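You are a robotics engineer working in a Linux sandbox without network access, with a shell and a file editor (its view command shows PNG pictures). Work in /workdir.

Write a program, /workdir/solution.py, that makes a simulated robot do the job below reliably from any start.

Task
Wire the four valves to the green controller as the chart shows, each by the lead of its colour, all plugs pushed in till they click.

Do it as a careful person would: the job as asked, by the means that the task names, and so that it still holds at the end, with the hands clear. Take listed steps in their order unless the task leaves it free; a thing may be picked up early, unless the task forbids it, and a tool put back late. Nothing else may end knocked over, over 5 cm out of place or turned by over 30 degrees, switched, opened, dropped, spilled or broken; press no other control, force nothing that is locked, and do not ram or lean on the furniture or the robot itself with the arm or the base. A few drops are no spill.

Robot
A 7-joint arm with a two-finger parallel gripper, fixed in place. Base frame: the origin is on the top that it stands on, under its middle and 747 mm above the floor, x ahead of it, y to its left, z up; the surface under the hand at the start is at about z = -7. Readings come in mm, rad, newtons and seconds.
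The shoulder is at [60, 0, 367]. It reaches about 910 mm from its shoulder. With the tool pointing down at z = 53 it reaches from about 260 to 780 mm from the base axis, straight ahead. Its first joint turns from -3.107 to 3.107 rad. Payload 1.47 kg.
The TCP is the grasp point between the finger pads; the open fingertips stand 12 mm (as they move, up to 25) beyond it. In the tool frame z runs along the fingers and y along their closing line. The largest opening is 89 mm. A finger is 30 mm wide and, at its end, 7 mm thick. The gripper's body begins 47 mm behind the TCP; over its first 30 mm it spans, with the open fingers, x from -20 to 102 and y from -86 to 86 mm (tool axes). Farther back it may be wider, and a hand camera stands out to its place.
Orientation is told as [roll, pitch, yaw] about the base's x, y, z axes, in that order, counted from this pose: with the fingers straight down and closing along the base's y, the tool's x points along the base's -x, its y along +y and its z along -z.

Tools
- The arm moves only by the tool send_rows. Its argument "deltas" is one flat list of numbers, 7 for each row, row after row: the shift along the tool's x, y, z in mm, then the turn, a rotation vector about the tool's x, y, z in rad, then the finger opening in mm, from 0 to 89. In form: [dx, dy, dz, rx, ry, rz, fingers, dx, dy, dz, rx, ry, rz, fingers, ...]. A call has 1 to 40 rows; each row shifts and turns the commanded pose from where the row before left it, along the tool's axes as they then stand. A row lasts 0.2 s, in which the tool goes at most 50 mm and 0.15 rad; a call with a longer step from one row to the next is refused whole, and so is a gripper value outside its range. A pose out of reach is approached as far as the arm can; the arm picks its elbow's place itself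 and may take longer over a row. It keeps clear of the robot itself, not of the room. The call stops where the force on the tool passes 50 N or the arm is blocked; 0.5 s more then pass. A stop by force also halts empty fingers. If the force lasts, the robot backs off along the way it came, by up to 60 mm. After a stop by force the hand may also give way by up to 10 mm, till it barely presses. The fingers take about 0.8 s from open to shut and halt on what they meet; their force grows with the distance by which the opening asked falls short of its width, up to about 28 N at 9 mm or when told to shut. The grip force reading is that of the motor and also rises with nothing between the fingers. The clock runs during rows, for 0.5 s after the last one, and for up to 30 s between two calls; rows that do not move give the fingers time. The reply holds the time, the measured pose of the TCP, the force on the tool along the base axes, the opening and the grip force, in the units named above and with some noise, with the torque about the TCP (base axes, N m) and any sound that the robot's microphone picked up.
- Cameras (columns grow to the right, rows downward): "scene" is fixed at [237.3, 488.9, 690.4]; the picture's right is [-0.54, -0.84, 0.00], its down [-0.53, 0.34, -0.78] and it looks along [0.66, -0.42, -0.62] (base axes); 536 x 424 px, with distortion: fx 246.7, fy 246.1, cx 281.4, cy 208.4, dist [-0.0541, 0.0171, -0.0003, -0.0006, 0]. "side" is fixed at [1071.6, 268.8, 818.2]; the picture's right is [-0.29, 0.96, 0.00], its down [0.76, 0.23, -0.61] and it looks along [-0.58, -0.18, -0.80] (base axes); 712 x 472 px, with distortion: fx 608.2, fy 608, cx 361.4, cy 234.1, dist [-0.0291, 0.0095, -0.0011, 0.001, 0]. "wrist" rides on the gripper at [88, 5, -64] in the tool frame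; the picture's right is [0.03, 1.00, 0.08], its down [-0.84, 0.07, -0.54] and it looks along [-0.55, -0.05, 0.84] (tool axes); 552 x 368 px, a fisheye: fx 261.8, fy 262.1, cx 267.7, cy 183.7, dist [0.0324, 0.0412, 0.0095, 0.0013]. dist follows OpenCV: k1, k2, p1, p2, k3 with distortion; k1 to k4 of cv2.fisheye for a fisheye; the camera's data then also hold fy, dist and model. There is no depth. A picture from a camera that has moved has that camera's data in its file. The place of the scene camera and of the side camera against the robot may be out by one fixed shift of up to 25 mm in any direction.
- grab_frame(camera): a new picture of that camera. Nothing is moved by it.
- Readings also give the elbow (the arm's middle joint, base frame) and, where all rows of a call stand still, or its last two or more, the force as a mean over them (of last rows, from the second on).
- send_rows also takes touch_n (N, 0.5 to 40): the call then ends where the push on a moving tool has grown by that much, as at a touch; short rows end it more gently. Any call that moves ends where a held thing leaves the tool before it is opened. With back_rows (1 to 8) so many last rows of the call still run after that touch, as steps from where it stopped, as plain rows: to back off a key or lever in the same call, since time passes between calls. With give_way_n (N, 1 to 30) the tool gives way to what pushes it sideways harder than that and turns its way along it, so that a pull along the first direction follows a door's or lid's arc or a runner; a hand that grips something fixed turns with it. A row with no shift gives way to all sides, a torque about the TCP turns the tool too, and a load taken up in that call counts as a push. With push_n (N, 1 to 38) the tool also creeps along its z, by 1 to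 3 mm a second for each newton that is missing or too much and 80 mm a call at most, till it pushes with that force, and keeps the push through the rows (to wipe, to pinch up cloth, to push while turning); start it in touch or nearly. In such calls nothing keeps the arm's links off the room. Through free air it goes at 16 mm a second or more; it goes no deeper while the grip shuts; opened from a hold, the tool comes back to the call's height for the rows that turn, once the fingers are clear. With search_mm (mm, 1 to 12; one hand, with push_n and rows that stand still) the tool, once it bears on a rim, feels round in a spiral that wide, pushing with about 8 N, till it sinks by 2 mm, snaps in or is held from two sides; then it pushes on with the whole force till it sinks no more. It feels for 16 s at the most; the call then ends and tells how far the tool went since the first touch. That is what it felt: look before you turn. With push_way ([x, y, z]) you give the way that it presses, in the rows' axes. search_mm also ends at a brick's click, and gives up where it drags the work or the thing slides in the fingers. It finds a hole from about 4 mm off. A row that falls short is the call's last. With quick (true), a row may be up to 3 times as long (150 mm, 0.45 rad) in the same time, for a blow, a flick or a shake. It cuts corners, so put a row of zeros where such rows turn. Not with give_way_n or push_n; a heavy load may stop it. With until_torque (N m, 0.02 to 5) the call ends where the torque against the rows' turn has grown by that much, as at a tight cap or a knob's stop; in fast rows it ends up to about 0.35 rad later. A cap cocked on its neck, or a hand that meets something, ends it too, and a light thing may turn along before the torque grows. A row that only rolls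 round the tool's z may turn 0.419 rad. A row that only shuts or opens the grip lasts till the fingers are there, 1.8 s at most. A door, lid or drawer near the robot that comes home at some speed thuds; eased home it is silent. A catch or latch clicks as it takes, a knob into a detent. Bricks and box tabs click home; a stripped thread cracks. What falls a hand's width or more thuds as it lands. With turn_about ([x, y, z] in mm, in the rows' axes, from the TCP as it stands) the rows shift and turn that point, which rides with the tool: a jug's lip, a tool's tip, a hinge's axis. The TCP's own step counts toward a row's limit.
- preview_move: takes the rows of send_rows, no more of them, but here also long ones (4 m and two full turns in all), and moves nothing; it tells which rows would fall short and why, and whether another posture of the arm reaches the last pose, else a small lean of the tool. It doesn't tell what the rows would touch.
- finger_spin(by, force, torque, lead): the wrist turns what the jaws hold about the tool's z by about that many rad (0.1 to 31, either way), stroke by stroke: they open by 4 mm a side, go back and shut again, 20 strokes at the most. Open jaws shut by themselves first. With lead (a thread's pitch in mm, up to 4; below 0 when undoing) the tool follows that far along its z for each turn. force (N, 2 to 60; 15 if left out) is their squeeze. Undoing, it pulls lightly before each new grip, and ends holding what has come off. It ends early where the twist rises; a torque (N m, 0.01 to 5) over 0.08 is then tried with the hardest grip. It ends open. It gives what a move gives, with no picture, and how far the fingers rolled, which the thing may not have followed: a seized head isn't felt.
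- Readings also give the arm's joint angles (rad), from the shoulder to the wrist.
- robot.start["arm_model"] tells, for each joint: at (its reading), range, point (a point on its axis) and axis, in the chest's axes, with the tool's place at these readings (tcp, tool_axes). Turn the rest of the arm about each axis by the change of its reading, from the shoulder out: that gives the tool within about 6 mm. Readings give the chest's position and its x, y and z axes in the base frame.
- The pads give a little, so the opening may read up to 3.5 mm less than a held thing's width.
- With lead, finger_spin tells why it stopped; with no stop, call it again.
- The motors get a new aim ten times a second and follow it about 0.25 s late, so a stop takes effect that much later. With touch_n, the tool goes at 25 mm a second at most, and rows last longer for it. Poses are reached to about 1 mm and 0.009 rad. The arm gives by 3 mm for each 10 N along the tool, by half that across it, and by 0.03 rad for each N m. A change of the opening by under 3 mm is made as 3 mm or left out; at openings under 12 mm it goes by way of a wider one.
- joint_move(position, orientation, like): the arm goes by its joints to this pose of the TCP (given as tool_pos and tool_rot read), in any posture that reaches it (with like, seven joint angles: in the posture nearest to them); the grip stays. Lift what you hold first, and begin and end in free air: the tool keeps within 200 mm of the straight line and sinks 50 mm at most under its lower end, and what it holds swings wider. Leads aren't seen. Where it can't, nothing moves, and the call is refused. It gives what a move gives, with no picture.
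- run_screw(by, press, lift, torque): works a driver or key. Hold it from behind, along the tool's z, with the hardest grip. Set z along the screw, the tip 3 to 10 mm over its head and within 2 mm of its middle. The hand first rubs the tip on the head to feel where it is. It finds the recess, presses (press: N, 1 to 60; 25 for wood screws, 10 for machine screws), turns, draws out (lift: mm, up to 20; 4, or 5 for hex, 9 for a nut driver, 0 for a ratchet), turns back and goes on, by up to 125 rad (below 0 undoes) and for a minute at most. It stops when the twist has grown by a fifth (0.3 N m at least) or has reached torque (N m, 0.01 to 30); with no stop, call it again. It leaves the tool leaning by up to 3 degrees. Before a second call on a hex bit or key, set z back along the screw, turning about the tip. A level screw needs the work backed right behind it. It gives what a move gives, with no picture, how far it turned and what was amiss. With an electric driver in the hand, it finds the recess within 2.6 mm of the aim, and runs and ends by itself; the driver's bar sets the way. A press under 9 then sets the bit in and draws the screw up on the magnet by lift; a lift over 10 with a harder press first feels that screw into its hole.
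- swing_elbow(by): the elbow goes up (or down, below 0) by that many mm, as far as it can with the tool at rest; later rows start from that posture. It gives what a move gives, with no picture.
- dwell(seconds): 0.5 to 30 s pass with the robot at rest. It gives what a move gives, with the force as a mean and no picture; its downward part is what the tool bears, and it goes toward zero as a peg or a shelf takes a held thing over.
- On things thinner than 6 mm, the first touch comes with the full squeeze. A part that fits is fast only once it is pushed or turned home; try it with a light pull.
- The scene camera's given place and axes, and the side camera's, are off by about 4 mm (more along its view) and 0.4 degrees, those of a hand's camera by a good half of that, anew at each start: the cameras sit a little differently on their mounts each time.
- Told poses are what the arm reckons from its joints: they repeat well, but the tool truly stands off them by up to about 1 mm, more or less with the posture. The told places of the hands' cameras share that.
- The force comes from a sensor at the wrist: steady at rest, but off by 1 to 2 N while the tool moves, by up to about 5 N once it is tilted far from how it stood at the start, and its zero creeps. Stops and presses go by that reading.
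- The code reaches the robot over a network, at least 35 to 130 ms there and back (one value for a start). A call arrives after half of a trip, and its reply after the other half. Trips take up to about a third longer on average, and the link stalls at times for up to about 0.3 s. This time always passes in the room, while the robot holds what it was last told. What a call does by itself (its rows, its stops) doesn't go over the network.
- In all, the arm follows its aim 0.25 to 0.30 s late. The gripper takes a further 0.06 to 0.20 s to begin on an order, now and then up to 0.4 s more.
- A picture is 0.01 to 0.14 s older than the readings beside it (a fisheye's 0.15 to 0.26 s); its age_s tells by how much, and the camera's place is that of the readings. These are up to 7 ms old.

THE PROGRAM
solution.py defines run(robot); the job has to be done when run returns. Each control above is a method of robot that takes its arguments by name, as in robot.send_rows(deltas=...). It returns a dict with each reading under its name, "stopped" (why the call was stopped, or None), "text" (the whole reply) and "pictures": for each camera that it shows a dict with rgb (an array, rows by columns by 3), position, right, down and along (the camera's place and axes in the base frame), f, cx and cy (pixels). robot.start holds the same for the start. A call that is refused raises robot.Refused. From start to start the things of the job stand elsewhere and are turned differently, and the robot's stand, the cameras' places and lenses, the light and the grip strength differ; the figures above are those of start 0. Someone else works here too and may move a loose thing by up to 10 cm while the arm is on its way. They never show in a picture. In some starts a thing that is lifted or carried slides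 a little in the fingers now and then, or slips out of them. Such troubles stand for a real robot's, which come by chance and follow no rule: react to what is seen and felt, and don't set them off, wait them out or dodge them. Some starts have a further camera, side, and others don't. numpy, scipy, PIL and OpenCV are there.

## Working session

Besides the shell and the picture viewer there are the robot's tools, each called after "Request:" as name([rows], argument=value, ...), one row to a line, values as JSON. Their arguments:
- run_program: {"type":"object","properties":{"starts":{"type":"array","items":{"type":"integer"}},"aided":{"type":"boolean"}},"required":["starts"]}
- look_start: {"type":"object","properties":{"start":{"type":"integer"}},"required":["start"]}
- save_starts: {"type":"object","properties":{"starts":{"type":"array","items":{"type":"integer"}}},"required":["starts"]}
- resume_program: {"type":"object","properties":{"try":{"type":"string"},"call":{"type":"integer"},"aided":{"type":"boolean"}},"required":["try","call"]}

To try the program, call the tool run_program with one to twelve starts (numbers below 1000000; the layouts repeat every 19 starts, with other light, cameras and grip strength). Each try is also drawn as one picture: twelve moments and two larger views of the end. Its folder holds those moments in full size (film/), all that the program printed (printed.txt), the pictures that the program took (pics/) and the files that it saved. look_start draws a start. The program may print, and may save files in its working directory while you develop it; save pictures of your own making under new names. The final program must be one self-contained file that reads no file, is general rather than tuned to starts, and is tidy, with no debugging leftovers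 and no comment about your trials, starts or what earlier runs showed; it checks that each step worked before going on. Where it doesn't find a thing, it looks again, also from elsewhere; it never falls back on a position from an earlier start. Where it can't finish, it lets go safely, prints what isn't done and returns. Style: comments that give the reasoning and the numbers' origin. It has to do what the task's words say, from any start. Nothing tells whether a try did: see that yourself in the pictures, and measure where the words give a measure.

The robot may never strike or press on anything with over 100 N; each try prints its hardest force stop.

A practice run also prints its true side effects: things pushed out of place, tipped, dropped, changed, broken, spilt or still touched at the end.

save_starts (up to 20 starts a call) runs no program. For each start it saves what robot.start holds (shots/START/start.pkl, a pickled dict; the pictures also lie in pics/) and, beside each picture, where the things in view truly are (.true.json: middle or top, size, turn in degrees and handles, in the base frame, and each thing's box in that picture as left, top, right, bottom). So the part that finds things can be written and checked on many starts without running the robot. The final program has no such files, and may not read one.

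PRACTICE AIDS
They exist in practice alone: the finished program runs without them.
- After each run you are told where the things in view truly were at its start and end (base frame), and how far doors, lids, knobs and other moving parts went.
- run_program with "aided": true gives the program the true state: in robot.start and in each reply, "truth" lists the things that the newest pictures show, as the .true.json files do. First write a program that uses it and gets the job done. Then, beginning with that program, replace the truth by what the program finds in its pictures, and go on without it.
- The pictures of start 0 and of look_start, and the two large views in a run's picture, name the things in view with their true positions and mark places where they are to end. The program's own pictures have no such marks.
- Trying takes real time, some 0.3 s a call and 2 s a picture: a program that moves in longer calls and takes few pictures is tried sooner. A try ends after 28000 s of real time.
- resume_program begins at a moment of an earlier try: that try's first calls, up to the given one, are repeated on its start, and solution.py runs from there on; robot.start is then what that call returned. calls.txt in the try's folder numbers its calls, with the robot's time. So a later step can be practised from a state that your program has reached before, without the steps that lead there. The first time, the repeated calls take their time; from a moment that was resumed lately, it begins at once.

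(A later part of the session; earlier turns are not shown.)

View /tmp/m.png

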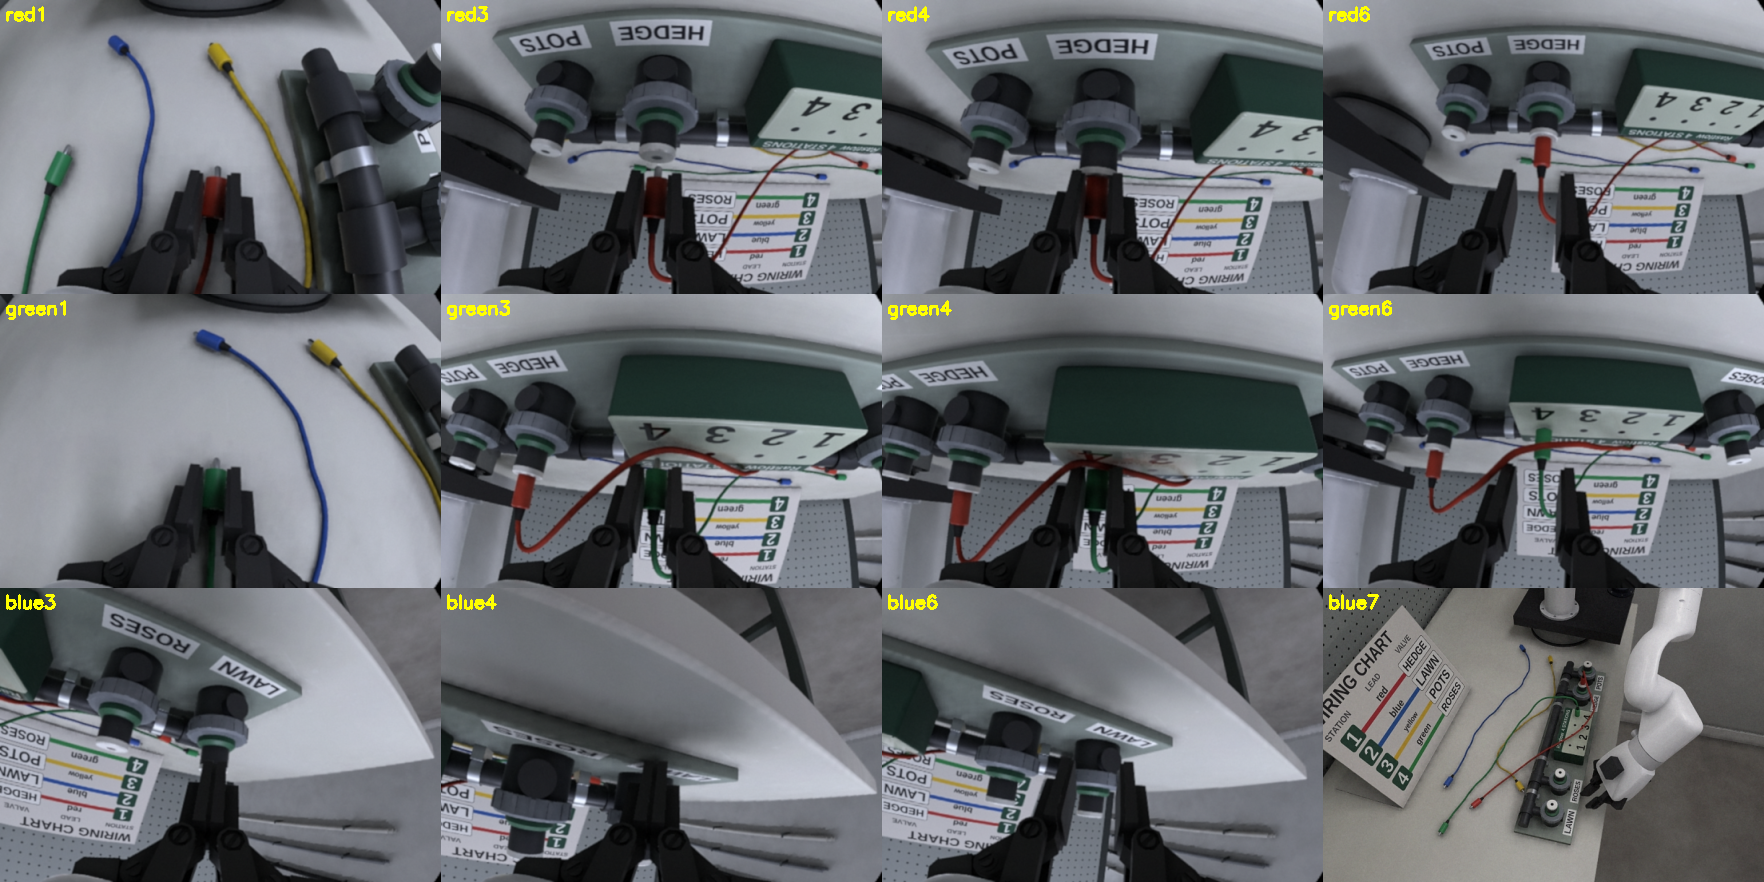

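```bash
mkdir -p /workdir/src && cd /workdir && cat > src/a_geom.py <<'E'
"""Wire four valves to the controller as the chart shows.

The sockets face up and the plugs lie flat, so each plug has to be turned by a
right angle.  The hand takes it leaning far forward over its cord and then
leans back until the pin points down.  All measuring is done with the wrist
camera, whose mounting error is worked out from views of the eight sockets.

Lengths are in mm, forces in N, angles in rad; places are in the base frame.
"""
import itertools
from dataclasses import dataclass

import cv2
import numpy as np
from scipy import ndimage
from scipy.optimize import least_squares, linear_sum_assignment
from scipy.spatial import cKDTree
from scipy.spatial.transform import Rotation

deg = np.radians
UP = np.array([0.0, 0.0, 1.0])
FINGERS_DOWN = np.diag([-1.0, 1.0, -1.0])   # the tool's axes at roll = pitch = yaw = 0
COLOURS = ("red", "yellow", "green", "blue")


class Trouble(Exception):
    """A step did not have the effect that it should have had."""


# ---------------------------------------------------------------- geometry

def unit(v):
    v = np.asarray(v, float)
    return v / np.linalg.norm(v, axis=-1, keepdims=True)


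def level(heading):
    """The level unit vector with this heading."""
    return np.array([np.cos(heading), np.sin(heading), 0.0])


def heading_of(v):
    return float(np.arctan2(v[1], v[0]))


def wrap(angle):
    return (angle + np.pi) % (2 * np.pi) - np.pi


def rotation(vector):
    return cv2.Rodrigues(np.asarray(vector, float))[0]


def turn_of(matrix):
    return Rotation.from_matrix(matrix).as_rotvec()


def hand_axes(heading, lean):
    """Tool axes with the camera towards `heading` and the fingers leaning that way from straight down."""
    ahead = level(heading)
    z = ahead * np.sin(lean) - UP * np.cos(lean)
    x = ahead * np.cos(lean) + UP * np.sin(lean)
    return np.column_stack([x, np.cross(z, x), z])


def grid(origin, across, along, cols, rows):
    """Points of a plane, laid out like the pixels of a picture."""
    return origin + cols[None, :, None] * across + rows[:, None, None] * along


def meet(origins, rays):
    """The point nearest to all rays, and its largest distance from one."""
    across = [np.eye(3) - np.outer(r, r) for r in rays]
    point = np.linalg.lstsq(sum(across), sum(a @ o for a, o in zip(across, origins)), rcond=None)[0]
    return point, max(np.linalg.norm(a @ (point - o)) for a, o in zip(across, origins))


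class View:
    """A wrist picture with the fisheye camera that took it."""

    def __init__(self, picture, tool_axes):
        self.rgb = np.asarray(picture["rgb"], np.float32)
        self.tool_axes = tool_axes
        self.told_origin = np.array(picture["position"], float)
        self.told_axes = np.column_stack([picture["right"], picture["down"], picture["along"]])
        self.origin, self.axes = self.told_origin, self.told_axes
        self.focal = np.array([picture["f"], picture["fy"]], float)
        self.middle = np.array([picture["cx"], picture["cy"]], float)
        self.dist = np.array(picture["dist"], float)

    def remount(self, error):
        """Correct the told pose by the mounting error: a shift and a turn in the tool frame."""
        self.origin = self.told_origin + self.tool_axes @ error[:3]
        self.axes = rotation(self.tool_axes @ error[3:]) @ self.told_axes
        return self

    def _bend(self, angle):
        return angle * np.polyval([*self.dist[::-1], 1.0], angle * angle)

    def pixel(self, points):
        local = (np.asarray(points, float) - self.origin) @ self.axes
        radius = np.hypot(local[..., 0], local[..., 1]) + 1e-9
        scale = self._bend(np.arctan2(radius, local[..., 2])) / radius
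        return self.middle + self.focal * local[..., :2] * scale[..., None]

    def ray(self, pixels):
        flat = (np.asarray(pixels, float) - self.middle) / self.focal
        radius = np.linalg.norm(flat, axis=-1, keepdims=True) + 1e-9
        angles = np.linspace(0.0, 1.5, 600)
        angle = np.interp(radius, self._bend(angles), angles)
        return np.concatenate([flat / radius * np.sin(angle), np.cos(angle)], -1) @ self.axes.T

    def at_height(self, pixels, z):
        ray = self.ray(pixels)
        return self.origin + ray * ((z - self.origin[2]) / ray[..., 2])[..., None]

    def shows(self, points, margin=3):
        pixel = self.pixel(points)
        size = np.array(self.rgb.shape[1::-1])
        return np.all((pixel >= margin) & (pixel <= size - 1 - margin), axis=-1)

    def sample(self, points, image=None):
        """The picture (or an image made from it) at a grid of points in the room."""
        pixel = self.pixel(points).astype(np.float32)
        image = self.rgb if image is None else image
        return cv2.remap(image, pixel[..., 0], pixel[..., 1], cv2.INTER_LINEAR)


E
cat > src/b_arm.py <<'E'
# --------------------------------------------------------------------- arm

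ROW_MM, ROW_RAD, ROWS_A_CALL = 45.0, 0.14, 40   # just inside the limits of send_rows
OPEN = 89.0


class Kinematics:
    """The arm's joints, from robot.start["arm_model"]."""

    def __init__(self, start):
        model = start["arm_model"]
        chest, origin = np.array(start["chest axes"]).T, np.array(start["chest position"])
        self.zero = np.array(model["at"])
        self.low, self.high = np.array(model["range"]).T
        self.points = np.array(model["point"]) @ chest.T + origin
        self.axes = unit(np.array(model["axis"]) @ chest.T)
        self.tcp = chest @ model["tcp"] + origin
        self.tool = chest @ np.array(model["tool_axes"]).T

    def forward(self, joints):
        """The TCP, the tool's axes, and a point and the axis of each joint."""
        turn, shift = np.eye(3), np.zeros(3)
        points, axes = np.empty((7, 3)), np.empty((7, 3))
        for i, (point, axis) in enumerate(zip(self.points, self.axes)):
            points[i], axes[i] = turn @ point + shift, turn @ axis
            turn = turn @ rotation(axis * (joints[i] - self.zero[i]))
            shift = points[i] - turn @ point
        return turn @ self.tcp + shift, turn @ self.tool, points, axes

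    def solve(self, place, axes, seed, spare=0.1):
        """Joint angles near `seed` for this pose, `spare` inside their ranges, or None."""
        joints = np.array(seed, float)
        low, high = self.low + spare, self.high - spare
        lever = 300.0   # about a link's length: weighs mm against rad
        for _ in range(40):
            tcp, tool, points, hinges = self.forward(joints)
            error = np.r_[(place - tcp) / lever, cv2.Rodrigues(axes @ tool.T)[0].ravel()]
            if np.linalg.norm(error) < 2e-3:
                return joints
            jacobian = np.vstack([np.cross(hinges, tcp - points).T / lever, hinges.T])
            for _ in range(2):   # the second pass does without the joints that push at a limit
                step = jacobian.T @ np.linalg.solve(jacobian @ jacobian.T + 1e-3 * np.eye(6), error)
                jacobian[:, ((joints <= low) & (step < 0)) | ((joints >= high) & (step > 0))] = 0
            joints = np.clip(joints + step * min(1.0, 0.4 / (np.abs(step).max() + 1e-9)), low, high)
        return None


class Arm:
    """Moves to poses given in the base frame, and keeps the newest readings."""

    def __init__(self, robot):
        self.robot = robot
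        self.model = Kinematics(robot.start)
        self.mount_error = np.zeros(6)
        self._read(robot.start)
        self.aim = (self.place, self.axes)   # the commanded pose, from which rows are counted
        self.opening = OPEN

    def _read(self, reply):
        self.reply = reply
        self.place = np.array(reply["tool_pos"], float)
        self.axes = Rotation.from_euler("xyz", reply["tool_rot"]).as_matrix() @ FINGERS_DOWN
        self.force = np.array(reply.get("mean force", reply["ft_force"]), float)
        self.width = float(reply["gripper_width"])
        self.joints = np.array(reply["joint angles"], float)
        self.heard = " ".join(line for line in reply["text"].splitlines() if line.startswith("heard"))

    def _rows(self, poses, step):
        rows, (place, axes) = [], self.aim
        for goal, goal_axes in poses:
            turn = turn_of(axes.T @ goal_axes)
            count = int(np.ceil(max(np.linalg.norm(goal - place) / step, np.linalg.norm(turn) / ROW_RAD, 1)))
            for i in range(count):
                shift = (axes @ rotation(turn * i / count)).T @ (goal - place) / count
                rows.append([*shift, *(turn / count), self.opening])
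            place, axes = goal, goal_axes
        return rows

    def follow(self, poses, step=ROW_MM, touch=None, rest=1):
        """Go through these poses.  False where a touch or anything else stopped the tool."""
        rows = self._rows(poses, step) + [[0.0] * 6 + [self.opening]] * rest
        options = {} if touch is None else {"touch_n": float(touch)}
        for first in range(0, len(rows), ROWS_A_CALL):
            deltas = [float(v) for row in rows[first:first + ROWS_A_CALL] for v in row]
            self._read(self.robot.send_rows(deltas=deltas, **options))
            if self.reply["stopped"]:
                self.aim = (self.place, self.axes)
                return False
        self.aim = poses[-1]
        return True

    def move(self, place, axes=None, **how):
        return self.follow([(np.asarray(place, float), self.aim[1] if axes is None else axes)], **how)

    def fingers(self, opening):
        self.opening = float(opening)
        self.follow([self.aim])

    def swing(self, place, axes, like):
        """Go by the joints into the posture nearest to `like`."""
        angles = Rotation.from_matrix(axes @ FINGERS_DOWN).as_euler("xyz")
        try:
            self._read(self.robot.joint_move(position=[float(v) for v in place],
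                                             orientation=[float(v) for v in angles],
                                             like=[float(v) for v in like]))
        except self.robot.Refused:
            return False
        self.aim = (self.place, self.axes)
        return not self.reply["stopped"]

    def look(self):
        picture = self.robot.grab_frame(camera="wrist")["pictures"]["wrist"]
        return View(picture, self.axes).remount(self.mount_error)


E
cat > src/c_board.py <<'E'
# ------------------------------------------------------------------- board

# The sockets as measured in wrist pictures: along the row, towards the labels, above the
# table.  The outer four are on the valves, the inner four on the controller.  This is only
# the pattern that is searched for; each socket is then measured by itself.
SOCKET_PATTERN = np.array([[-231, -4.6, 81.5], [-148, -4.6, 81.5], [-50, 0, 57.6], [-16.7, 0, 57.6],
                           [16.7, 0, 57.6], [50, 0, 57.6], [148, -4.6, 81.5], [231, -4.6, 81.5]])
VALVES, STATIONS = [0, 1, 6, 7], [2, 3, 4, 5]
EAST, NORTH = level(0.0), level(np.pi / 2)


def hole_contrast(grey, mm):
    """How much darker each pixel is than the darkest part of a ring 7 mm around it (holes are 6 mm wide)."""
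    radius = round(7 / mm)
    ring = cv2.circle(np.zeros((2 * radius + 1,) * 2, np.uint8), (radius, radius), radius, 1)
    smooth = cv2.GaussianBlur(grey, (0, 0), 1 / mm)
    return cv2.erode(smooth, ring) - smooth


def find_socket_pattern(view):
    """Rough places of the eight sockets from one picture, or None.  The table is near z = 0."""
    top = SOCKET_PATTERN[0, 2]
    points = grid(top * UP, EAST, NORTH, np.arange(50.0, 950), np.arange(-450.0, 450))
    contrast = hole_contrast(view.sample(points).mean(2), 1.0)
    peaks = (contrast == cv2.dilate(contrast, np.ones((9, 9)))) & (contrast > 8)
    holes = points[peaks][np.argsort(-contrast[peaks])[:250]]
    if len(holes) < 7:
        return None
    tree = cKDTree(view.pixel(holes))
    best, best_miss = None, 14.0   # pixels over all eight, of which one hidden socket takes 5
    for first, last in itertools.permutations(holes, 2):
        scale = np.linalg.norm(last - first) / np.ptp(SOCKET_PATTERN[:, 0])
        if not 0.85 < scale < 1.15:
            continue
        along = unit(last - first)
        frame = np.array([along, np.cross(UP, along), UP])
        sockets = first + scale * (SOCKET_PATTERN - SOCKET_PATTERN[0]) @ frame
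        miss = np.minimum(tree.query(view.pixel(sockets))[0], 5.0).sum()
        # The controller's top is pale on the labels' side of the row and dark green on the other.
        pale, dark = (view.sample(sockets[None, STATIONS] + side * 22 * frame[1]).mean() for side in (0.5, -1))
        if miss < best_miss and pale > dark:
            best, best_miss = sockets, miss
    return best


def find_hole(view, near, reach):
    """The pixel of the middle of a socket's hole within `reach` of a point, or None."""
    steps = np.arange(-reach - 8, reach + 8.1, 0.5)
    points = grid(near, EAST, NORTH, steps, steps)
    if not view.shows(near, 15):
        return None
    grey = view.sample(points).mean(2)
    contrast = hole_contrast(grey, 0.5) * (np.linalg.norm(points - near, axis=2) < reach)
    depth = contrast.max()
    if depth < 12:   # grey levels; the grain stays under this
        return None
    middle = points[np.unravel_index(contrast.argmax(), contrast.shape)]
    for _ in range(3):
        radius = np.linalg.norm(points - middle, axis=2)
        around = np.median(grey[(radius > 5.5) & (radius < 7.5)])
        weight = np.clip(around - grey - 0.3 * depth, 1e-6, 0.4 * depth) * (radius < 5.5)
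        middle = np.tensordot(weight, points) / weight.sum()
    return view.pixel(middle)


def fit_sockets(views, rough):
    """The sockets and the camera's mounting error that agree best with all views."""
    sockets, error = rough, np.zeros(6)
    told_within = np.r_[[2.5] * 3, [0.004] * 3]   # stated accuracy of the hand camera's pose

    def misses(values):
        for view in views:
            view.remount(values[24:])
        seen = [(view.pixel(values[3 * i:3 * i + 3]) - pixel) / 0.5 for view, i, pixel in sightings]
        return np.r_[np.ravel(seen), values[24:] / told_within]

    for reach in (13.0, 6.0, 3.0):   # the first stays under half the distance of two stations
        sightings = [(view, i, find_hole(view.remount(error), socket, reach))
                     for view in views for i, socket in enumerate(sockets)]
        sightings = [s for s in sightings if s[2] is not None]
        if np.bincount([i for _, i, _ in sightings], minlength=8).min() < 2:
            raise Trouble("a socket was not seen from two sides")
        fit = least_squares(misses, np.r_[sockets.ravel(), error], loss="soft_l1", f_scale=2.0,
                            x_scale=np.r_[np.ones(24), told_within])
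        sockets, error = fit.x[:24].reshape(8, 3), fit.x[24:]
    if np.median(np.abs(misses(fit.x))) > 1.5:
        raise Trouble("the views of the sockets disagree")
    return sockets, error


class Board:
    """The valve board.  Its own axes run along the row, towards the labels, and up from the table."""

    def __init__(self, sockets):
        self.sockets = sockets
        self.along = unit((sockets[7] - sockets[0]) * [1, 1, 0])
        self.outward = np.cross(UP, self.along)
        self.frame = np.array([self.along, self.outward, UP])
        self.heading = heading_of(self.outward)
        self.scale = np.linalg.norm(sockets[7] - sockets[0]) / np.ptp(SOCKET_PATTERN[:, 0])
        self.origin = (sockets - self.scale * SOCKET_PATTERN @ self.frame).mean(0)

    def point(self, along, outward, up):
        return self.origin + np.array([along, outward, up]) @ self.frame

    def local(self, points):
        return (points - self.origin) @ self.frame.T


E
cat > dev/collect1.py <<'E'
import pickle
def run(robot):
    arm=Arm(robot); out={}
    def pic(n):
        o=robot.grab_frame(camera='wrist'); P=o['pictures']['wrist']; out[n]=dict(P=P,R=arm.axes,p=arm.place,truth=o.get('truth'),q=arm.joints)
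        print(n,np.round(arm.place-arm.aim[0],1),arm.joints,arm.reply['stopped'])
        return View(P,arm.axes)
    try:
        arm.move([*arm.place[:2],400.])
        print(arm.swing([480,120,380],hand_axes(deg(90),deg(8)),[0.3,0,0,2,0,1.2,-1.3]),arm.reply['text'][-200:])
        arm.move(arm.aim[0])
        v=pic('first'); rough=find_socket_pattern(v); print(rough)
        if rough is None: return
        B=Board(rough); views=[]
        for i,(u,w,h,az,th) in enumerate([(190,-55,140,0,15),(0,-55,140,0,15),(-160,-40,140,0,12),(-150,0,160,20,-25),(120,0,160,20,-25),(160,-20,160,70,20),(-110,0,160,-70,15)]):
            arm.move(B.point(u,w,h),hand_axes(B.heading+deg(az),deg(th)),rest=2); views.append(pic(f'b{i}'))
        S,e=fit_sockets(views,rough); B=Board(S); print(B.local(S).round(1),e.round(4),B.origin,B.scale,np.degrees(B.heading))
        out['S']=S; out['e']=e
        for i,u in enumerate((-180,20,220)):
            arm.move(B.point(u,-230,270),hand_axes(B.heading,deg(10)),rest=2); pic(f's{i}')
        for i,u in enumerate((130,-70)):
            arm.move(B.point(u,-170,250),hand_axes(B.heading,deg(-50)),rest=2); pic(f'c{i}')
    finally:
        pickle.dump(out,open('data.pkl','wb'))
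E
cat src/[abc]_*.py dev/collect1.py > solution.py; python - <<'E'
from solution import *
import time
for n in ('s0','s2'):
    P=pickle.load(open(f'runs/003_start0/{n}.pkl','rb')); t=time.time(); print(find_socket_pattern(View(P,P['tR'])),time.time()-t)
E
```

```text
[[259.         146.          81.5       ]
 [340.74242424 150.85064935  81.5       ]
 [436.98874459 161.10822511  57.9207155 ]
 [469.78419913 163.054329    57.9207155 ]
 [502.67813853 165.00627706  57.9207155 ]
 [535.47359307 166.95238095  57.9207155 ]
 [632.25757576 168.14935065  81.5       ]
 [714.         173.          81.5       ]] 0.5602264404296875
[[258.         143.          81.5       ]
 [340.1017316  147.85064935  81.5       ]
 [436.77229437 158.12813853  57.81743319]
 [469.71190476 160.07424242  57.81743319]
 [502.7504329  162.02619048  57.81743319]
 [535.69004329 163.97229437  57.81743319]
 [632.8982684  165.14935065  81.5       ]
 [715.         170.          81.5       ]] 0.18305301666259766
```

Request:
run_program(starts=[1,2,3,4,5,6], aided=true)

```text
start 1: the program ran to its end; ended at 38 s after 28 calls; force stops 0; side effects: none; picture: runs/005_start1/film.png
truly, at the start (base frame, mm): red lead middle [437.0, 20.0, 1.0]; red plug middle [708.0, -1.0, 4.0], turned 170.0 degrees; red plug middle [173.0, 49.0, 4.0], turned -111.0 degrees; blue lead middle [563.0, -27.0, 0.0]; blue plug middle [831.0, -78.0, 4.0], turned 81.0 degrees; blue plug middle [290.0, -21.0, 4.0], turned 98.0 degrees; yellow lead middle [498.0, 58.0, 0.0]; yellow plug middle [765.0, 100.0, 4.0], turned -86.0 degrees; yellow plug middle [226.0, 36.0, 4.0], turned 89.0 degrees; green lead middle [439.0, -45.0, 1.0]; green plug middle [666.0, -48.0, 4.0], turned -167.0 degrees; green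 plug middle [188.0, -101.0, 4.0], turned -121.0 degrees
truly, at the end (base frame, mm): red lead middle [437.0, 20.0, 1.0]; red plug middle [708.0, -1.0, 4.0], turned 170.0 degrees; red plug middle [173.0, 49.0, 4.0], turned -111.0 degrees; blue lead middle [563.0, -27.0, 0.0]; blue plug middle [831.0, -78.0, 4.0], turned 81.0 degrees; blue plug middle [290.0, -21.0, 4.0], turned 98.0 degrees; yellow lead middle [498.0, 58.0, 0.0]; yellow plug middle [765.0, 100.0, 4.0], turned -86.0 degrees; yellow plug middle [226.0, 36.0, 4.0], turned 89.0 degrees; green lead middle [439.0, -45.0, 1.0]; green plug middle [666.0, -48.0, 4.0], turned -167.0 degrees; green plug middle [188.0, -101.0, 4.0], turned -121.0 degrees; wiring chart middle [567.0, -197.0, 132.0], turned -173.0 degrees
True 0
joint angles: [0.209, -0.162, -0.002, 2.077, 0.15, 1.201, -1.415]
elbow: [64.1, 1.1, 664.9]
chest position: [-0.1, -0.0, 366.9]
chest axes: [[1.0, -0.0001, 0.0], [0.0001, 1.0, 0.0], [0.0, 0.0, 1.0]]
first [0.  0.5 0. ] [ 0.211 -0.162 -0.003  2.077  0.148  1.203 -1.417] None
[[249.         155.          81.5       ]
 [333.25757576 164.16233766  81.5       ]
 [432.23463203 179.65021645  57.09485271]
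 [466.03917749 183.32619048  57.09485271]
 [499.9452381  187.01320346  57.09485271]
 [533.74978355 190.68917749  57.09485271]
 [633.74242424 196.83766234  81.5       ]
 [718.         206.          81.5       ]]
b0 [-0.2 -0.7 -0.1] [ 0.131  0.775  0.045  1.494  0.295  0.878 -1.707] None
b1 [-0.4 -0.1  0. ] [ 0.12   0.262  0.101  2.342  0.449  0.552 -1.847] None
b2 [-0.7 -0.1  0.2] [ 0.211 -0.162  0.204  2.882  0.593  0.419 -1.81 ] None
b3 [ 0.1 -0.1  0.1] [ 0.044 -0.051  0.724  2.651 -0.572  0.757 -0.796] None
b4 [-0.3  0.4 -0.6] [ 0.086  0.661  0.494  1.724 -0.878  1.051 -0.988] None
b5 [-0.3  0.5 -0.8] [-0.148  1.108  0.777  1.033 -0.487  1.501 -2.409] None
b6 [-0.1 -0.8 -0.5] [-0.522 -0.222  1.208  2.817  0.77   0.202 -0.494] None
[[-2.357e+02 -4.800e+00  8.280e+01]
 [-1.508e+02 -4.700e+00  8.290e+01]
 [-5.100e+01  1.000e-01  5.870e+01]
 [-1.700e+01  1.000e-01  5.860e+01]
 [ 1.710e+01 -0.000e+00  5.870e+01]
 [ 5.100e+01  0.000e+00  5.880e+01]
 [ 1.508e+02 -4.700e+00  8.350e+01]
 [ 2.355e+02 -4.800e+00  8.360e+01]] [-2.7019e+00 -1.5570e-01  1.2592e+00 -6.0000e-04 -3.0000e-04  3.0000e-04] [483.72898992 182.25922038  -2.3915942 ] 1.0199992401772255 96.16539384315087
s0 [-0.8  0.1  0.2] [-0.513 -0.562  0.154  2.712  0.264  1.082 -2.199] None
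s1 [-0.1  0.3 -0.1] [-0.426  0.105  0.271  2.096  0.162  0.995 -1.927] None
s2 [-0.7  0.2 -0.2] [-0.253  0.822  0.293  1.042 -0.045  1.326 -1.716] None
c0 [-0.   0.4  0.4] [ 0.351  0.579  0.     1.63  -0.873  1.333 -0.93 ] None
c1 [0.2 0.9 0.4] [ 0.396  0.026  0.065  2.4   -0.86   1.257 -0.703] None

start 2: the program ran to its end; ended at 39 s after 28 calls; force stops 0; side effects: none; picture: runs/005_start2/film.png
truly, at the start (base frame, mm): red lead middle [592.0, -98.0, -1.0]; red plug middle [863.0, -113.0, 4.0], turned 84.0 degrees; red plug middle [351.0, 5.0, 4.0], turned 141.0 degrees; blue lead middle [485.0, -151.0, -1.0]; blue plug middle [769.0, -157.0, 4.0], turned 87.0 degrees; blue plug middle [201.0, -140.0, 4.0], turned 87.0 degrees; yellow lead middle [429.0, -39.0, -1.0]; yellow plug middle [696.0, -29.0, 4.0], turned -83.0 degrees; yellow plug middle [157.0, -11.0, 4.0], turned 88.0 degrees; green lead middle [569.0, -105.0, 0.0]; green plug middle [825.0, -145.0, 4.0], turned 130.0 degrees; green plug middle [310.0, -87.0, 4.0], turned -126.0 degrees; wiring chart middle [594.0, -299.0, 122.0], turned 166.0 degrees
truly, at the end (base frame, mm): red lead middle [592.0, -98.0, -1.0]; red plug middle [863.0, -113.0, 4.0], turned 84.0 degrees; red plug middle [351.0, 5.0, 4.0], turned 141.0 degrees; blue lead middle [485.0, -151.0, -1.0]; blue plug middle [769.0, -157.0, 4.0], turned 87.0 degrees; blue plug middle [201.0, -140.0, 4.0], turned 87.0 degrees; yellow lead middle [429.0, -39.0, -1.0]; yellow plug middle [696.0, -29.0, 4.0], turned -83.0 degrees; yellow plug middle [157.0, -11.0, 4.0], turned 88.0 degrees; green lead middle [569.0, -105.0, 0.0]; green plug middle [825.0, -145.0, 4.0], turned 130.0 degrees; green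 plug middle [310.0, -87.0, 4.0], turned -126.0 degrees; wiring chart middle [594.0, -299.0, 122.0], turned 166.0 degrees
True orce: 0.0
joint angles: [0.202, -0.161, 0.007, 2.072, 0.148, 1.208, -1.412]
elbow: [64.9, 1.0, 665.0]
chest position: [-0.2, 0.0, 367.0]
chest axes: [[1.0, 0.0, 0.0], [0.0, 1.0, 0.0], [0.0, 0.0, 1.0]]
first [-0.1 -0.3  0.1] [ 0.202 -0.161  0.007  2.073  0.148  1.208 -1.412] None
[[265.         121.          81.5       ]
 [351.95238095 114.17316017  81.5       ]
 [454.9974026  110.93160173  56.38485345]
 [489.88311688 108.19264069  56.38485345]
 [524.87359307 105.44545455  56.38485345]
 [559.75930736 102.70649351  56.38485345]
 [662.04761905  89.82683983  81.5       ]
 [749.          83.          81.5       ]]
b0 [1.2 0.1 0.9] [-0.005  0.775 -0.016  1.496  0.358  0.883 -1.74 ] None
b1 [ 1.1 -0.4 -0.3] [ 0.014  0.267  0.03   2.344  0.499  0.55  -1.881] None
b2 [ 1.  -1.2 -0.9] [ 0.113 -0.15   0.124  2.889  0.6    0.393 -1.813] None
b3 [ 1.1 -0.8 -0.5] [-0.042 -0.04   0.63   2.658 -0.6    0.745 -0.766] None
b4 [ 0.9 -1.3  0.3] [-0.042  0.635  0.417  1.747 -0.841  1.004 -1.002] None
b5 [ 0.6 -0.7  0.6] [-0.321  1.079  0.724  1.065 -0.431  1.47  -2.428] None
b6 [ 1.1 -1.  -0.3] [-0.604 -0.175  1.091  2.836  0.648  0.155 -0.4  ] None
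[[-2.416e+02 -4.700e+00  8.520e+01]
 [-1.546e+02 -4.800e+00  8.520e+01]
 [-5.200e+01 -1.000e-01  6.020e+01]
 [-1.740e+01 -0.000e+00  6.050e+01]
 [ 1.730e+01 -0.000e+00  6.040e+01]
 [ 5.190e+01 -1.000e-01  6.030e+01]
 [ 1.544e+02 -4.700e+00  8.540e+01]
 [ 2.420e+02 -4.700e+00  8.520e+01]] [ 5.2950e-01  3.4490e-01  2.4935e+00 -1.3000e-03 -1.0300e-02 -1.1000e-03] [509.04569713 104.22584439  -3.5898125 ] 1.0467322064822706 85.51935549141226
s0 [ 0.5 -1.3 -0.8] [-0.609 -0.557  0.072  2.721  0.222  1.065 -2.164] None
s1 [ 0.8 -0.7 -0.2] [-0.506  0.101  0.166  2.101  0.182  0.991 -1.941] None
s2 [ 1.  -0.4  1. ] [-0.365  0.808  0.164  1.047  0.054  1.321 -1.761] None
c0 [ 0.9 -0.1  1. ] [ 0.276  0.581 -0.138  1.641 -0.805  1.288 -0.953] None
c1 [ 1.1 -1.2 -0.6] [ 0.361  0.026 -0.086  2.407 -0.859  1.244 -0.695] None

start 3: the program ran to its end; ended at 37 s after 28 calls; force stops 0; side effects: none; picture: runs/005_start3/film.png
truly, at the start (base frame, mm): red lead middle [557.0, -10.0, -2.0]; red plug middle [826.0, 23.0, 2.0], turned -82.0 degrees; red plug middle [289.0, -18.0, 2.0], turned -107.0 degrees; blue lead middle [518.0, -114.0, -2.0]; blue plug middle [787.0, -63.0, 2.0], turned -101.0 degrees; blue plug middle [250.0, -137.0, 2.0], turned -112.0 degrees; yellow lead middle [451.0, 43.0, -2.0]; yellow plug middle [708.0, 52.0, 2.0], turned -125.0 degrees; yellow plug middle [190.0, -30.0, 2.0], turned 119.0 degrees; green lead middle [523.0, -25.0, -2.0]; green plug middle [773.0, 37.0, 2.0], turned -92.0 degrees; green plug middle [287.0, -83.0, 2.0], turned -120.0 degrees; wiring chart middle [575.0, -293.0, 123.0], turned -178.0 degrees
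truly, at the end (base frame, mm): red lead middle [557.0, -10.0, -2.0]; red plug middle [826.0, 23.0, 2.0], turned -82.0 degrees; red plug middle [289.0, -18.0, 2.0], turned -107.0 degrees; blue lead middle [518.0, -114.0, -2.0]; blue plug middle [787.0, -63.0, 2.0], turned -101.0 degrees; blue plug middle [250.0, -137.0, 2.0], turned -112.0 degrees; yellow lead middle [451.0, 43.0, -2.0]; yellow plug middle [708.0, 52.0, 2.0], turned -125.0 degrees; yellow plug middle [190.0, -30.0, 2.0], turned 119.0 degrees; green lead middle [523.0, -25.0, -2.0]; green plug middle [773.0, 37.0, 2.0], turned -92.0 degrees; green plug middle [287.0, -83.0, 2.0], turned -120.0 degrees; wiring chart middle [575.0, -293.0, 123.0], turned -178.0 degrees
True orce: 0.1
joint angles: [0.222, -0.164, -0.01, 2.075, 0.141, 1.203, -1.408]
elbow: [64.0, 0.1, 664.9]
chest position: [0.0, -0.1, 366.9]
chest axes: [[1.0, 0.0, 0.0], [0.0, 1.0, 0.0], [0.0, 0.0, 1.0]]
first [-0.3 -0.1  0. ] [ 0.223 -0.166 -0.01   2.077  0.141  1.203 -1.41 ] None
[[235.         149.          81.5       ]
 [316.56277056 157.26406926  81.5       ]
 [412.40779221 171.54199134  57.8936055 ]
 [445.13116883 174.85757576  57.8936055 ]
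 [477.95281385 178.18311688  57.8936055 ]
 [510.67619048 181.4987013   57.8936055 ]
 [607.43722944 186.73593074  81.5       ]
 [689.         195.          81.5       ]]
b0 [-0.6  0.3 -1.2] [ 0.133  0.7    0.03   1.62   0.33   0.836 -1.738] None
b1 [-0.8  1.2 -0.4] [ 0.096  0.199  0.122  2.426  0.475  0.538 -1.869] None
b2 [-1.   0.2 -0.3] [ 0.199 -0.257  0.227  2.955  0.637  0.45  -1.826] None
b3 [-0.6  0.5 -0.4] [-0.124 -0.19   0.944  2.735 -0.386  0.712 -0.904] None
b4 [-0.9  0.8 -1.1] [-0.065  0.637  0.656  1.826 -0.955  1.072 -0.92 ] None
b5 [-0.3  0.8 -1. ] [-0.298  1.086  0.93   1.215 -0.583  1.468 -2.33 ] None
b6 [-0.5  0.9 -0.5] [-2.258  0.209  2.658  2.92  -0.494  0.164  0.426] None
[[-2.310e+02 -4.500e+00  8.220e+01]
 [-1.480e+02 -4.700e+00  8.150e+01]
 [-4.970e+01 -1.000e-01  5.700e+01]
 [-1.640e+01 -1.000e-01  5.720e+01]
 [ 1.690e+01  0.000e+00  5.730e+01]
 [ 4.990e+01  1.000e-01  5.720e+01]
 [ 1.478e+02 -4.600e+00  8.130e+01]
 [ 2.305e+02 -4.500e+00  8.210e+01]] [-8.7570e-01  1.9514e+00  8.9730e-01 -3.3000e-03  1.7000e-03 -3.2000e-03] [465.22151781 177.5699602   -5.32358394] 0.9989564976022783 95.94765722961031
s0 [-0.7  0.  -1.9] [-2.459  1.098  2.159  2.717 -0.674  1.321 -1.395] None
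s1 [-0.3  0.4 -1.8] [-1.583  0.705  1.583  2.135 -0.593  1.121 -1.372] None
s2 [-0.4  0.3 -2.4] [-0.679  0.997  1.07   1.161 -0.66   1.396 -1.433] None
c0 [ 0.4  0.8 -1.7] [-0.265  0.689  0.806  1.686 -1.23   1.616 -0.752] None
c1 [-0.  -0.4 -2.1] [-0.602 -0.047  1.058  2.473 -0.824  1.211 -0.707] None

start 4: the program ran to its end; ended at 39 s after 28 calls; force stops 0; side effects: none; picture: runs/005_start4/film.png
truly, at the start (base frame, mm): red lead middle [577.0, -72.0, -5.0]; red plug middle [852.0, -107.0, 0.0], turned -93.0 degrees; red plug middle [302.0, -46.0, 0.0], turned 14.0 degrees; blue lead middle [601.0, -129.0, -3.0]; blue plug middle [872.0, -146.0, 0.0], turned -83.0 degrees; blue plug middle [330.0, -87.0, 0.0], turned 98.0 degrees; yellow lead middle [482.0, -28.0, -5.0]; yellow plug middle [754.0, -32.0, 0.0], turned -75.0 degrees; yellow plug middle [215.0, 38.0, 0.0], turned -110.0 degrees; green lead middle [400.0, -16.0, -3.0]; green plug middle [624.0, -115.0, 0.0], turned 131.0 degrees; green plug middle [173.0, 23.0, 1.0], turned 133.0 degrees; wiring chart middle [461.0, -275.0, 126.0], turned -171.0 degrees
truly, at the end (base frame, mm): red lead middle [577.0, -72.0, -5.0]; red plug middle [852.0, -107.0, 0.0], turned -93.0 degrees; red plug middle [302.0, -46.0, 0.0], turned 14.0 degrees; blue lead middle [601.0, -129.0, -3.0]; blue plug middle [872.0, -146.0, 0.0], turned -83.0 degrees; blue plug middle [330.0, -87.0, 0.0], turned 98.0 degrees; yellow lead middle [482.0, -28.0, -5.0]; yellow plug middle [754.0, -32.0, 0.0], turned -75.0 degrees; yellow plug middle [215.0, 38.0, 0.0], turned -110.0 degrees; green lead middle [400.0, -16.0, -3.0]; green plug middle [624.0, -115.0, 0.0], turned 131.0 degrees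; green plug middle [173.0, 23.0, 1.0], turned 133.0 degrees; wiring chart middle [461.0, -275.0, 126.0], turned -171.0 degrees
True force: 0.1
joint angles: [0.164, -0.157, 0.044, 2.07, 0.155, 1.21, -1.419]
elbow: [65.2, 3.1, 664.9]
chest position: [-0.1, -0.1, 366.9]
chest axes: [[1.0, 0.0, 0.0], [0.0, 1.0, 0.0], [0.0, 0.0, 1.0]]
first [-0.1 -0.2  0.3] [ 0.162 -0.159  0.044  2.07   0.155  1.21  -1.417] None
[[254.         142.          81.5       ]
 [343.64718615 137.50865801  81.5       ]
 [449.74458874 137.17402597  55.65355399]
 [485.71147186 135.37207792  55.65355399]
 [521.78636364 133.56471861  55.65355399]
 [557.75324675 131.76277056  55.65355399]
 [663.35281385 121.49134199  81.5       ]
 [753.         117.          81.5       ]]
b0 [ 1.4 -1.1  2. ] [ 0.049  0.775 -0.019  1.503  0.36   0.869 -1.716] None
b1 [ 1.  -0.7  0.1] [ 0.038  0.272  0.07   2.347  0.487  0.525 -1.836] None
b2 [ 1.3 -0.6 -0.5] [ 0.14  -0.129  0.19   2.878  0.632  0.37  -1.778] None
b3 [ 1.6 -0.2 -0.6] [ 0.023  0.007  0.634  2.618 -0.62   0.773 -0.705] None
b4 [ 1.2 -0.4  0.8] [ 0.021  0.658  0.415  1.714 -0.833  1.028 -0.977] None
b5 [ 1.6 -0.8  0.9] [-0.272  1.087  0.728  1.058 -0.435  1.461 -2.402] None
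b6 [ 1.2 -0.2 -0.1] [-0.469 -0.12   0.976  2.841  0.379  0.113 -0.154] None
[[-2.490e+02 -5.000e+00  8.730e+01]
 [-1.592e+02 -5.000e+00  8.750e+01]
 [-5.360e+01  1.000e-01  6.180e+01]
 [-1.770e+01  0.000e+00  6.190e+01]
 [ 1.810e+01  0.000e+00  6.200e+01]
 [ 5.390e+01  1.000e-01  6.210e+01]
 [ 1.592e+02 -5.000e+00  8.820e+01]
 [ 2.484e+02 -5.000e+00  8.850e+01]] [-6.1475e+00  8.8520e-01  1.1857e+00  2.8000e-03 -2.3000e-03  8.0000e-04] [502.81640984 126.75171311  -7.05891857] 1.0767928426051872 87.18079453551422
s0 [-0.4  0.2 -1. ] [-0.393 -0.592 -0.087  2.759  0.134  1.042 -2.054] None
s1 [ 0.3 -0.1  0.6] [-0.271  0.082 -0.03   2.135  0.213  0.974 -1.943] None
s2 [-0.  -1.2  1.9] [-0.237  0.766  0.005  1.117  0.178  1.29  -1.805] None
c0 [ 1.  -0.9  0.9] [ 0.457  0.599 -0.311  1.653 -0.712  1.244 -0.986] None
c1 [ 0.9  0.2 -0.7] [ 0.593  0.038 -0.262  2.403 -0.834  1.25  -0.682] None

start 5: the program ran to its end; ended at 37 s after 28 calls; force stops 0; side effects: none; picture: runs/005_start5/film.png
truly, at the start (base frame, mm): red lead middle [421.0, -90.0, 6.0]; red plug middle [676.0, -112.0, 7.0], turned -85.0 degrees; red plug middle [196.0, 51.0, 7.0], turned 44.0 degrees; blue lead middle [412.0, -137.0, 3.0]; blue plug middle [678.0, -156.0, 7.0], turned 112.0 degrees; blue plug middle [172.0, -212.0, 7.0], turned 155.0 degrees; yellow lead middle [431.0, -83.0, 2.0]; yellow plug middle [664.0, -40.0, 7.0], turned 138.0 degrees; yellow plug middle [169.0, -44.0, 7.0], turned 91.0 degrees; green lead middle [533.0, -143.0, 2.0]; green plug middle [813.0, -102.0, 7.0], turned 99.0 degrees; green plug middle [253.0, -185.0, 7.0], turned 98.0 degrees
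truly, at the end (base frame, mm): red lead middle [421.0, -90.0, 6.0]; red plug middle [676.0, -112.0, 7.0], turned -85.0 degrees; red plug middle [196.0, 51.0, 7.0], turned 44.0 degrees; blue lead middle [412.0, -137.0, 3.0]; blue plug middle [678.0, -156.0, 7.0], turned 112.0 degrees; blue plug middle [172.0, -212.0, 7.0], turned 155.0 degrees; yellow lead middle [431.0, -83.0, 2.0]; yellow plug middle [664.0, -40.0, 7.0], turned 138.0 degrees; yellow plug middle [169.0, -44.0, 7.0], turned 91.0 degrees; green lead middle [533.0, -143.0, 2.0]; green plug middle [813.0, -102.0, 7.0], turned 99.0 degrees; green plug middle [253.0, -185.0, 7.0], turned 98.0 degrees; wiring chart middle [430.0, -336.0, 139.0], turned 176.0 degrees
True rce: 0.0
joint angles: [0.216, -0.162, -0.007, 2.075, 0.148, 1.204, -1.412]
elbow: [64.1, 1.0, 665.0]
chest position: [-0.1, 0.1, 367.0]
chest axes: [[1.0, 0.0, 0.0], [0.0, 1.0, 0.0], [0.0, 0.0, 1.0]]
first [0.  0.  0.1] [ 0.216 -0.162 -0.007  2.075  0.148  1.204 -1.414] None
[[270.         117.          81.5       ]
 [354.7965368  113.76623377  81.5       ]
 [455.0969697  114.64761905  57.0649351 ]
 [489.11774892 113.35021645  57.0649351 ]
 [523.24069264 112.04891775  57.0649351 ]
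 [557.26147186 110.75151515  57.0649351 ]
 [657.2034632  102.23376623  81.5       ]
 [742.          99.          81.5       ]]
b0 [ 0.4 -0.1  0.3] [ 0.019  0.778 -0.019  1.482  0.353  0.895 -1.752] None
b1 [-0.3  0.6 -0.4] [ 0.033  0.264  0.024  2.337  0.483  0.564 -1.89 ] None
b2 [ 0. -0. -1.] [ 0.117 -0.161  0.115  2.885  0.567  0.412 -1.82 ] None
b3 [ 0.3  0.6 -0.5] [-0.047 -0.059  0.646  2.669 -0.585  0.742 -0.808] None
b4 [ 0.3  0.3 -0.5] [-0.035  0.637  0.436  1.745 -0.853  1.011 -1.009] None
b5 [ 0.1  0.2 -0.4] [-0.291  1.096  0.733  1.033 -0.445  1.494 -2.442] None
b6 [ 0.1  0.  -0.6] [-0.611 -0.199  1.115  2.829  0.724  0.187 -0.494] None
[[-2.344e+02 -4.600e+00  8.290e+01]
 [-1.500e+02 -4.700e+00  8.250e+01]
 [-5.050e+01 -1.000e-01  5.800e+01]
 [-1.680e+01 -0.000e+00  5.830e+01]
 [ 1.690e+01 -0.000e+00  5.830e+01]
 [ 5.070e+01  0.000e+00  5.840e+01]
 [ 1.500e+02 -4.600e+00  8.300e+01]
 [ 2.342e+02 -4.600e+00  8.290e+01]] [-8.4140e-01 -2.2930e+00  2.0481e+00 -1.6000e-03  5.0000e-04 -1.0000e-04] [ 5.04296229e+02  1.13131077e+02 -3.51376993e-01] 1.014073523538815 87.82741433381209
s0 [-0.7 -0.2 -0.4] [-0.639 -0.548  0.108  2.7    0.241  1.086 -2.204] None
s1 [ 0.2  0.5 -0.1] [-0.534  0.105  0.216  2.087  0.176  1.009 -1.951] None
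s2 [-0.1 -0.1 -0. ] [-0.384  0.817  0.248  1.038 -0.009  1.33  -1.74 ] None
c0 [ 0.   0.8 -0.1] [ 0.23   0.565 -0.045  1.651 -0.857  1.306 -0.941] None
c1 [ 0.6  0.7 -0.5] [ 0.29   0.009  0.009  2.416 -0.869  1.243 -0.71 ] None

start 6: the program ran to its end; ended at 36 s after 28 calls; force stops 0; side effects: none; picture: runs/005_start6/film.png
truly, at the start (base frame, mm): red lead middle [581.0, -119.0, 1.0]; red plug middle [838.0, -127.0, 4.0], turned -157.0 degrees; red plug middle [346.0, 5.0, 3.0], turned 63.0 degrees; blue lead middle [379.0, -226.0, -1.0]; blue plug middle [645.0, -182.0, 3.0], turned 115.0 degrees; blue plug middle [107.0, -177.0, 3.0], turned 88.0 degrees; yellow lead middle [403.0, -45.0, -1.0]; yellow plug middle [648.0, -34.0, 4.0], turned -82.0 degrees; yellow plug middle [159.0, 62.0, 3.0], turned 57.0 degrees; green lead middle [543.0, -122.0, -1.0]; green plug middle [810.0, -179.0, 4.0], turned -110.0 degrees; green plug middle [274.0, -56.0, 3.0], turned 60.0 degrees
truly, at the end (base frame, mm): red lead middle [581.0, -119.0, 1.0]; red plug middle [838.0, -127.0, 4.0], turned -157.0 degrees; red plug middle [346.0, 5.0, 3.0], turned 63.0 degrees; blue lead middle [379.0, -226.0, -1.0]; blue plug middle [645.0, -182.0, 3.0], turned 115.0 degrees; blue plug middle [107.0, -177.0, 3.0], turned 88.0 degrees; yellow lead middle [403.0, -45.0, -1.0]; yellow plug middle [648.0, -34.0, 4.0], turned -82.0 degrees; yellow plug middle [159.0, 62.0, 3.0], turned 57.0 degrees; green lead middle [543.0, -122.0, -1.0]; green plug middle [810.0, -179.0, 4.0], turned -110.0 degrees; green plug middle [274.0, -56.0, 3.0], turned 60.0 degrees; wiring chart middle [454.0, -354.0, 128.0], turned 180.0 degrees
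True ce: 0.0
joint angles: [0.234, -0.164, -0.021, 2.077, 0.141, 1.199, -1.408]
elbow: [63.9, 0.0, 664.9]
chest position: [-0.0, -0.0, 367.0]
chest axes: [[1.0, 0.0, 0.0], [0.0, 1.0, 0.0], [0.0, 0.0, 1.0]]
first [-0.2 -0.1 -0.3] [ 0.236 -0.166 -0.023  2.079  0.143  1.199 -1.407] None
[[288.         114.          81.5       ]
 [369.74242424 104.2987013   81.5       ]
 [466.7952381   97.37445887  57.79693234]
 [499.59069264  93.48225108  57.79693234]
 [532.48463203  89.57835498  57.79693234]
 [565.28008658  85.68614719  57.79693234]
 [661.25757576  69.7012987   81.5       ]
 [743.          60.          81.5       ]]
b0 [-0.4 -0.2 -0.7] [-0.009  0.784 -0.059  1.471  0.389  0.909 -1.745] None
b1 [-1.1 -0.6 -0.2] [-0.003  0.262  0.009  2.33   0.492  0.572 -1.864] None
b2 [-1.2 -1.2 -0.3] [ 0.094 -0.162  0.096  2.875  0.553  0.422 -1.766] None
b3 [-0.5 -0.1  0.2] [-0.031 -0.04   0.583  2.635 -0.571  0.771 -0.791] None
b4 [-1.1 -0.6 -1. ] [-0.044  0.639  0.382  1.719 -0.801  1.016 -1.025] None
b5 [-0.5 -0.  -1. ] [-0.323  1.087  0.689  1.012 -0.405  1.494 -2.438] None
b6 [-0.9 -0.4 -0.7] [-0.539 -0.168  0.963  2.829  0.527  0.175 -0.307] None
[[-2.333e+02 -4.700e+00  8.190e+01]
 [-1.490e+02 -4.700e+00  8.210e+01]
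 [-5.020e+01  1.000e-01  5.810e+01]
 [-1.670e+01  1.000e-01  5.820e+01]
 [ 1.680e+01  0.000e+00  5.820e+01]
 [ 5.030e+01  0.000e+00  5.820e+01]
 [ 1.491e+02 -4.700e+00  8.240e+01]
 [ 2.330e+02 -4.700e+00  8.240e+01]] [ 4.7246e+00  2.0068e+00 -4.2064e+00 -1.8000e-03 -2.4000e-03  4.0000e-04] [520.23876267  92.37433705  -2.7333131 ] 1.0093399327472408 83.23796381571665
s0 [-0.8 -0.9 -0.6] [-0.562 -0.55   0.017  2.716  0.194  1.054 -2.1  ] None
s1 [-0.3 -0.2 -0.8] [-0.459  0.11   0.094  2.089  0.188  0.993 -1.922] None
s2 [-0.2 -0.6 -0.9] [-0.361  0.829  0.106  1.009  0.098  1.337 -1.765] None
c0 [-0.6 -0.2 -0.7] [ 0.3    0.609 -0.211  1.607 -0.757  1.285 -0.988] None
c1 [-0.8 -0.9 -0.2] [ 0.41   0.045 -0.161  2.377 -0.84   1.257 -0.71 ] None
```

```bash
cd /workdir/runs; ls
```

```text
002_start0
003_start0
004_start0
005_start1
005_start2
005_start3
005_start4
005_start5
005_start6
```

```bash
cd /workdir; cat > dev/quiet.py <<'E'
import builtins, pickle
_log=open('log.txt','w') if __import__('os').getcwd()!='/workdir' else __import__('sys').stdout
def print(*a,**k): builtins.print(*a,file=_log,flush=True)
np.set_printoptions(suppress=True,precision=2,linewidth=200)
E
cat src/[abc]_*.py dev/quiet.py dev/collect1.py > solution.py
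```

```text
(no output)
```

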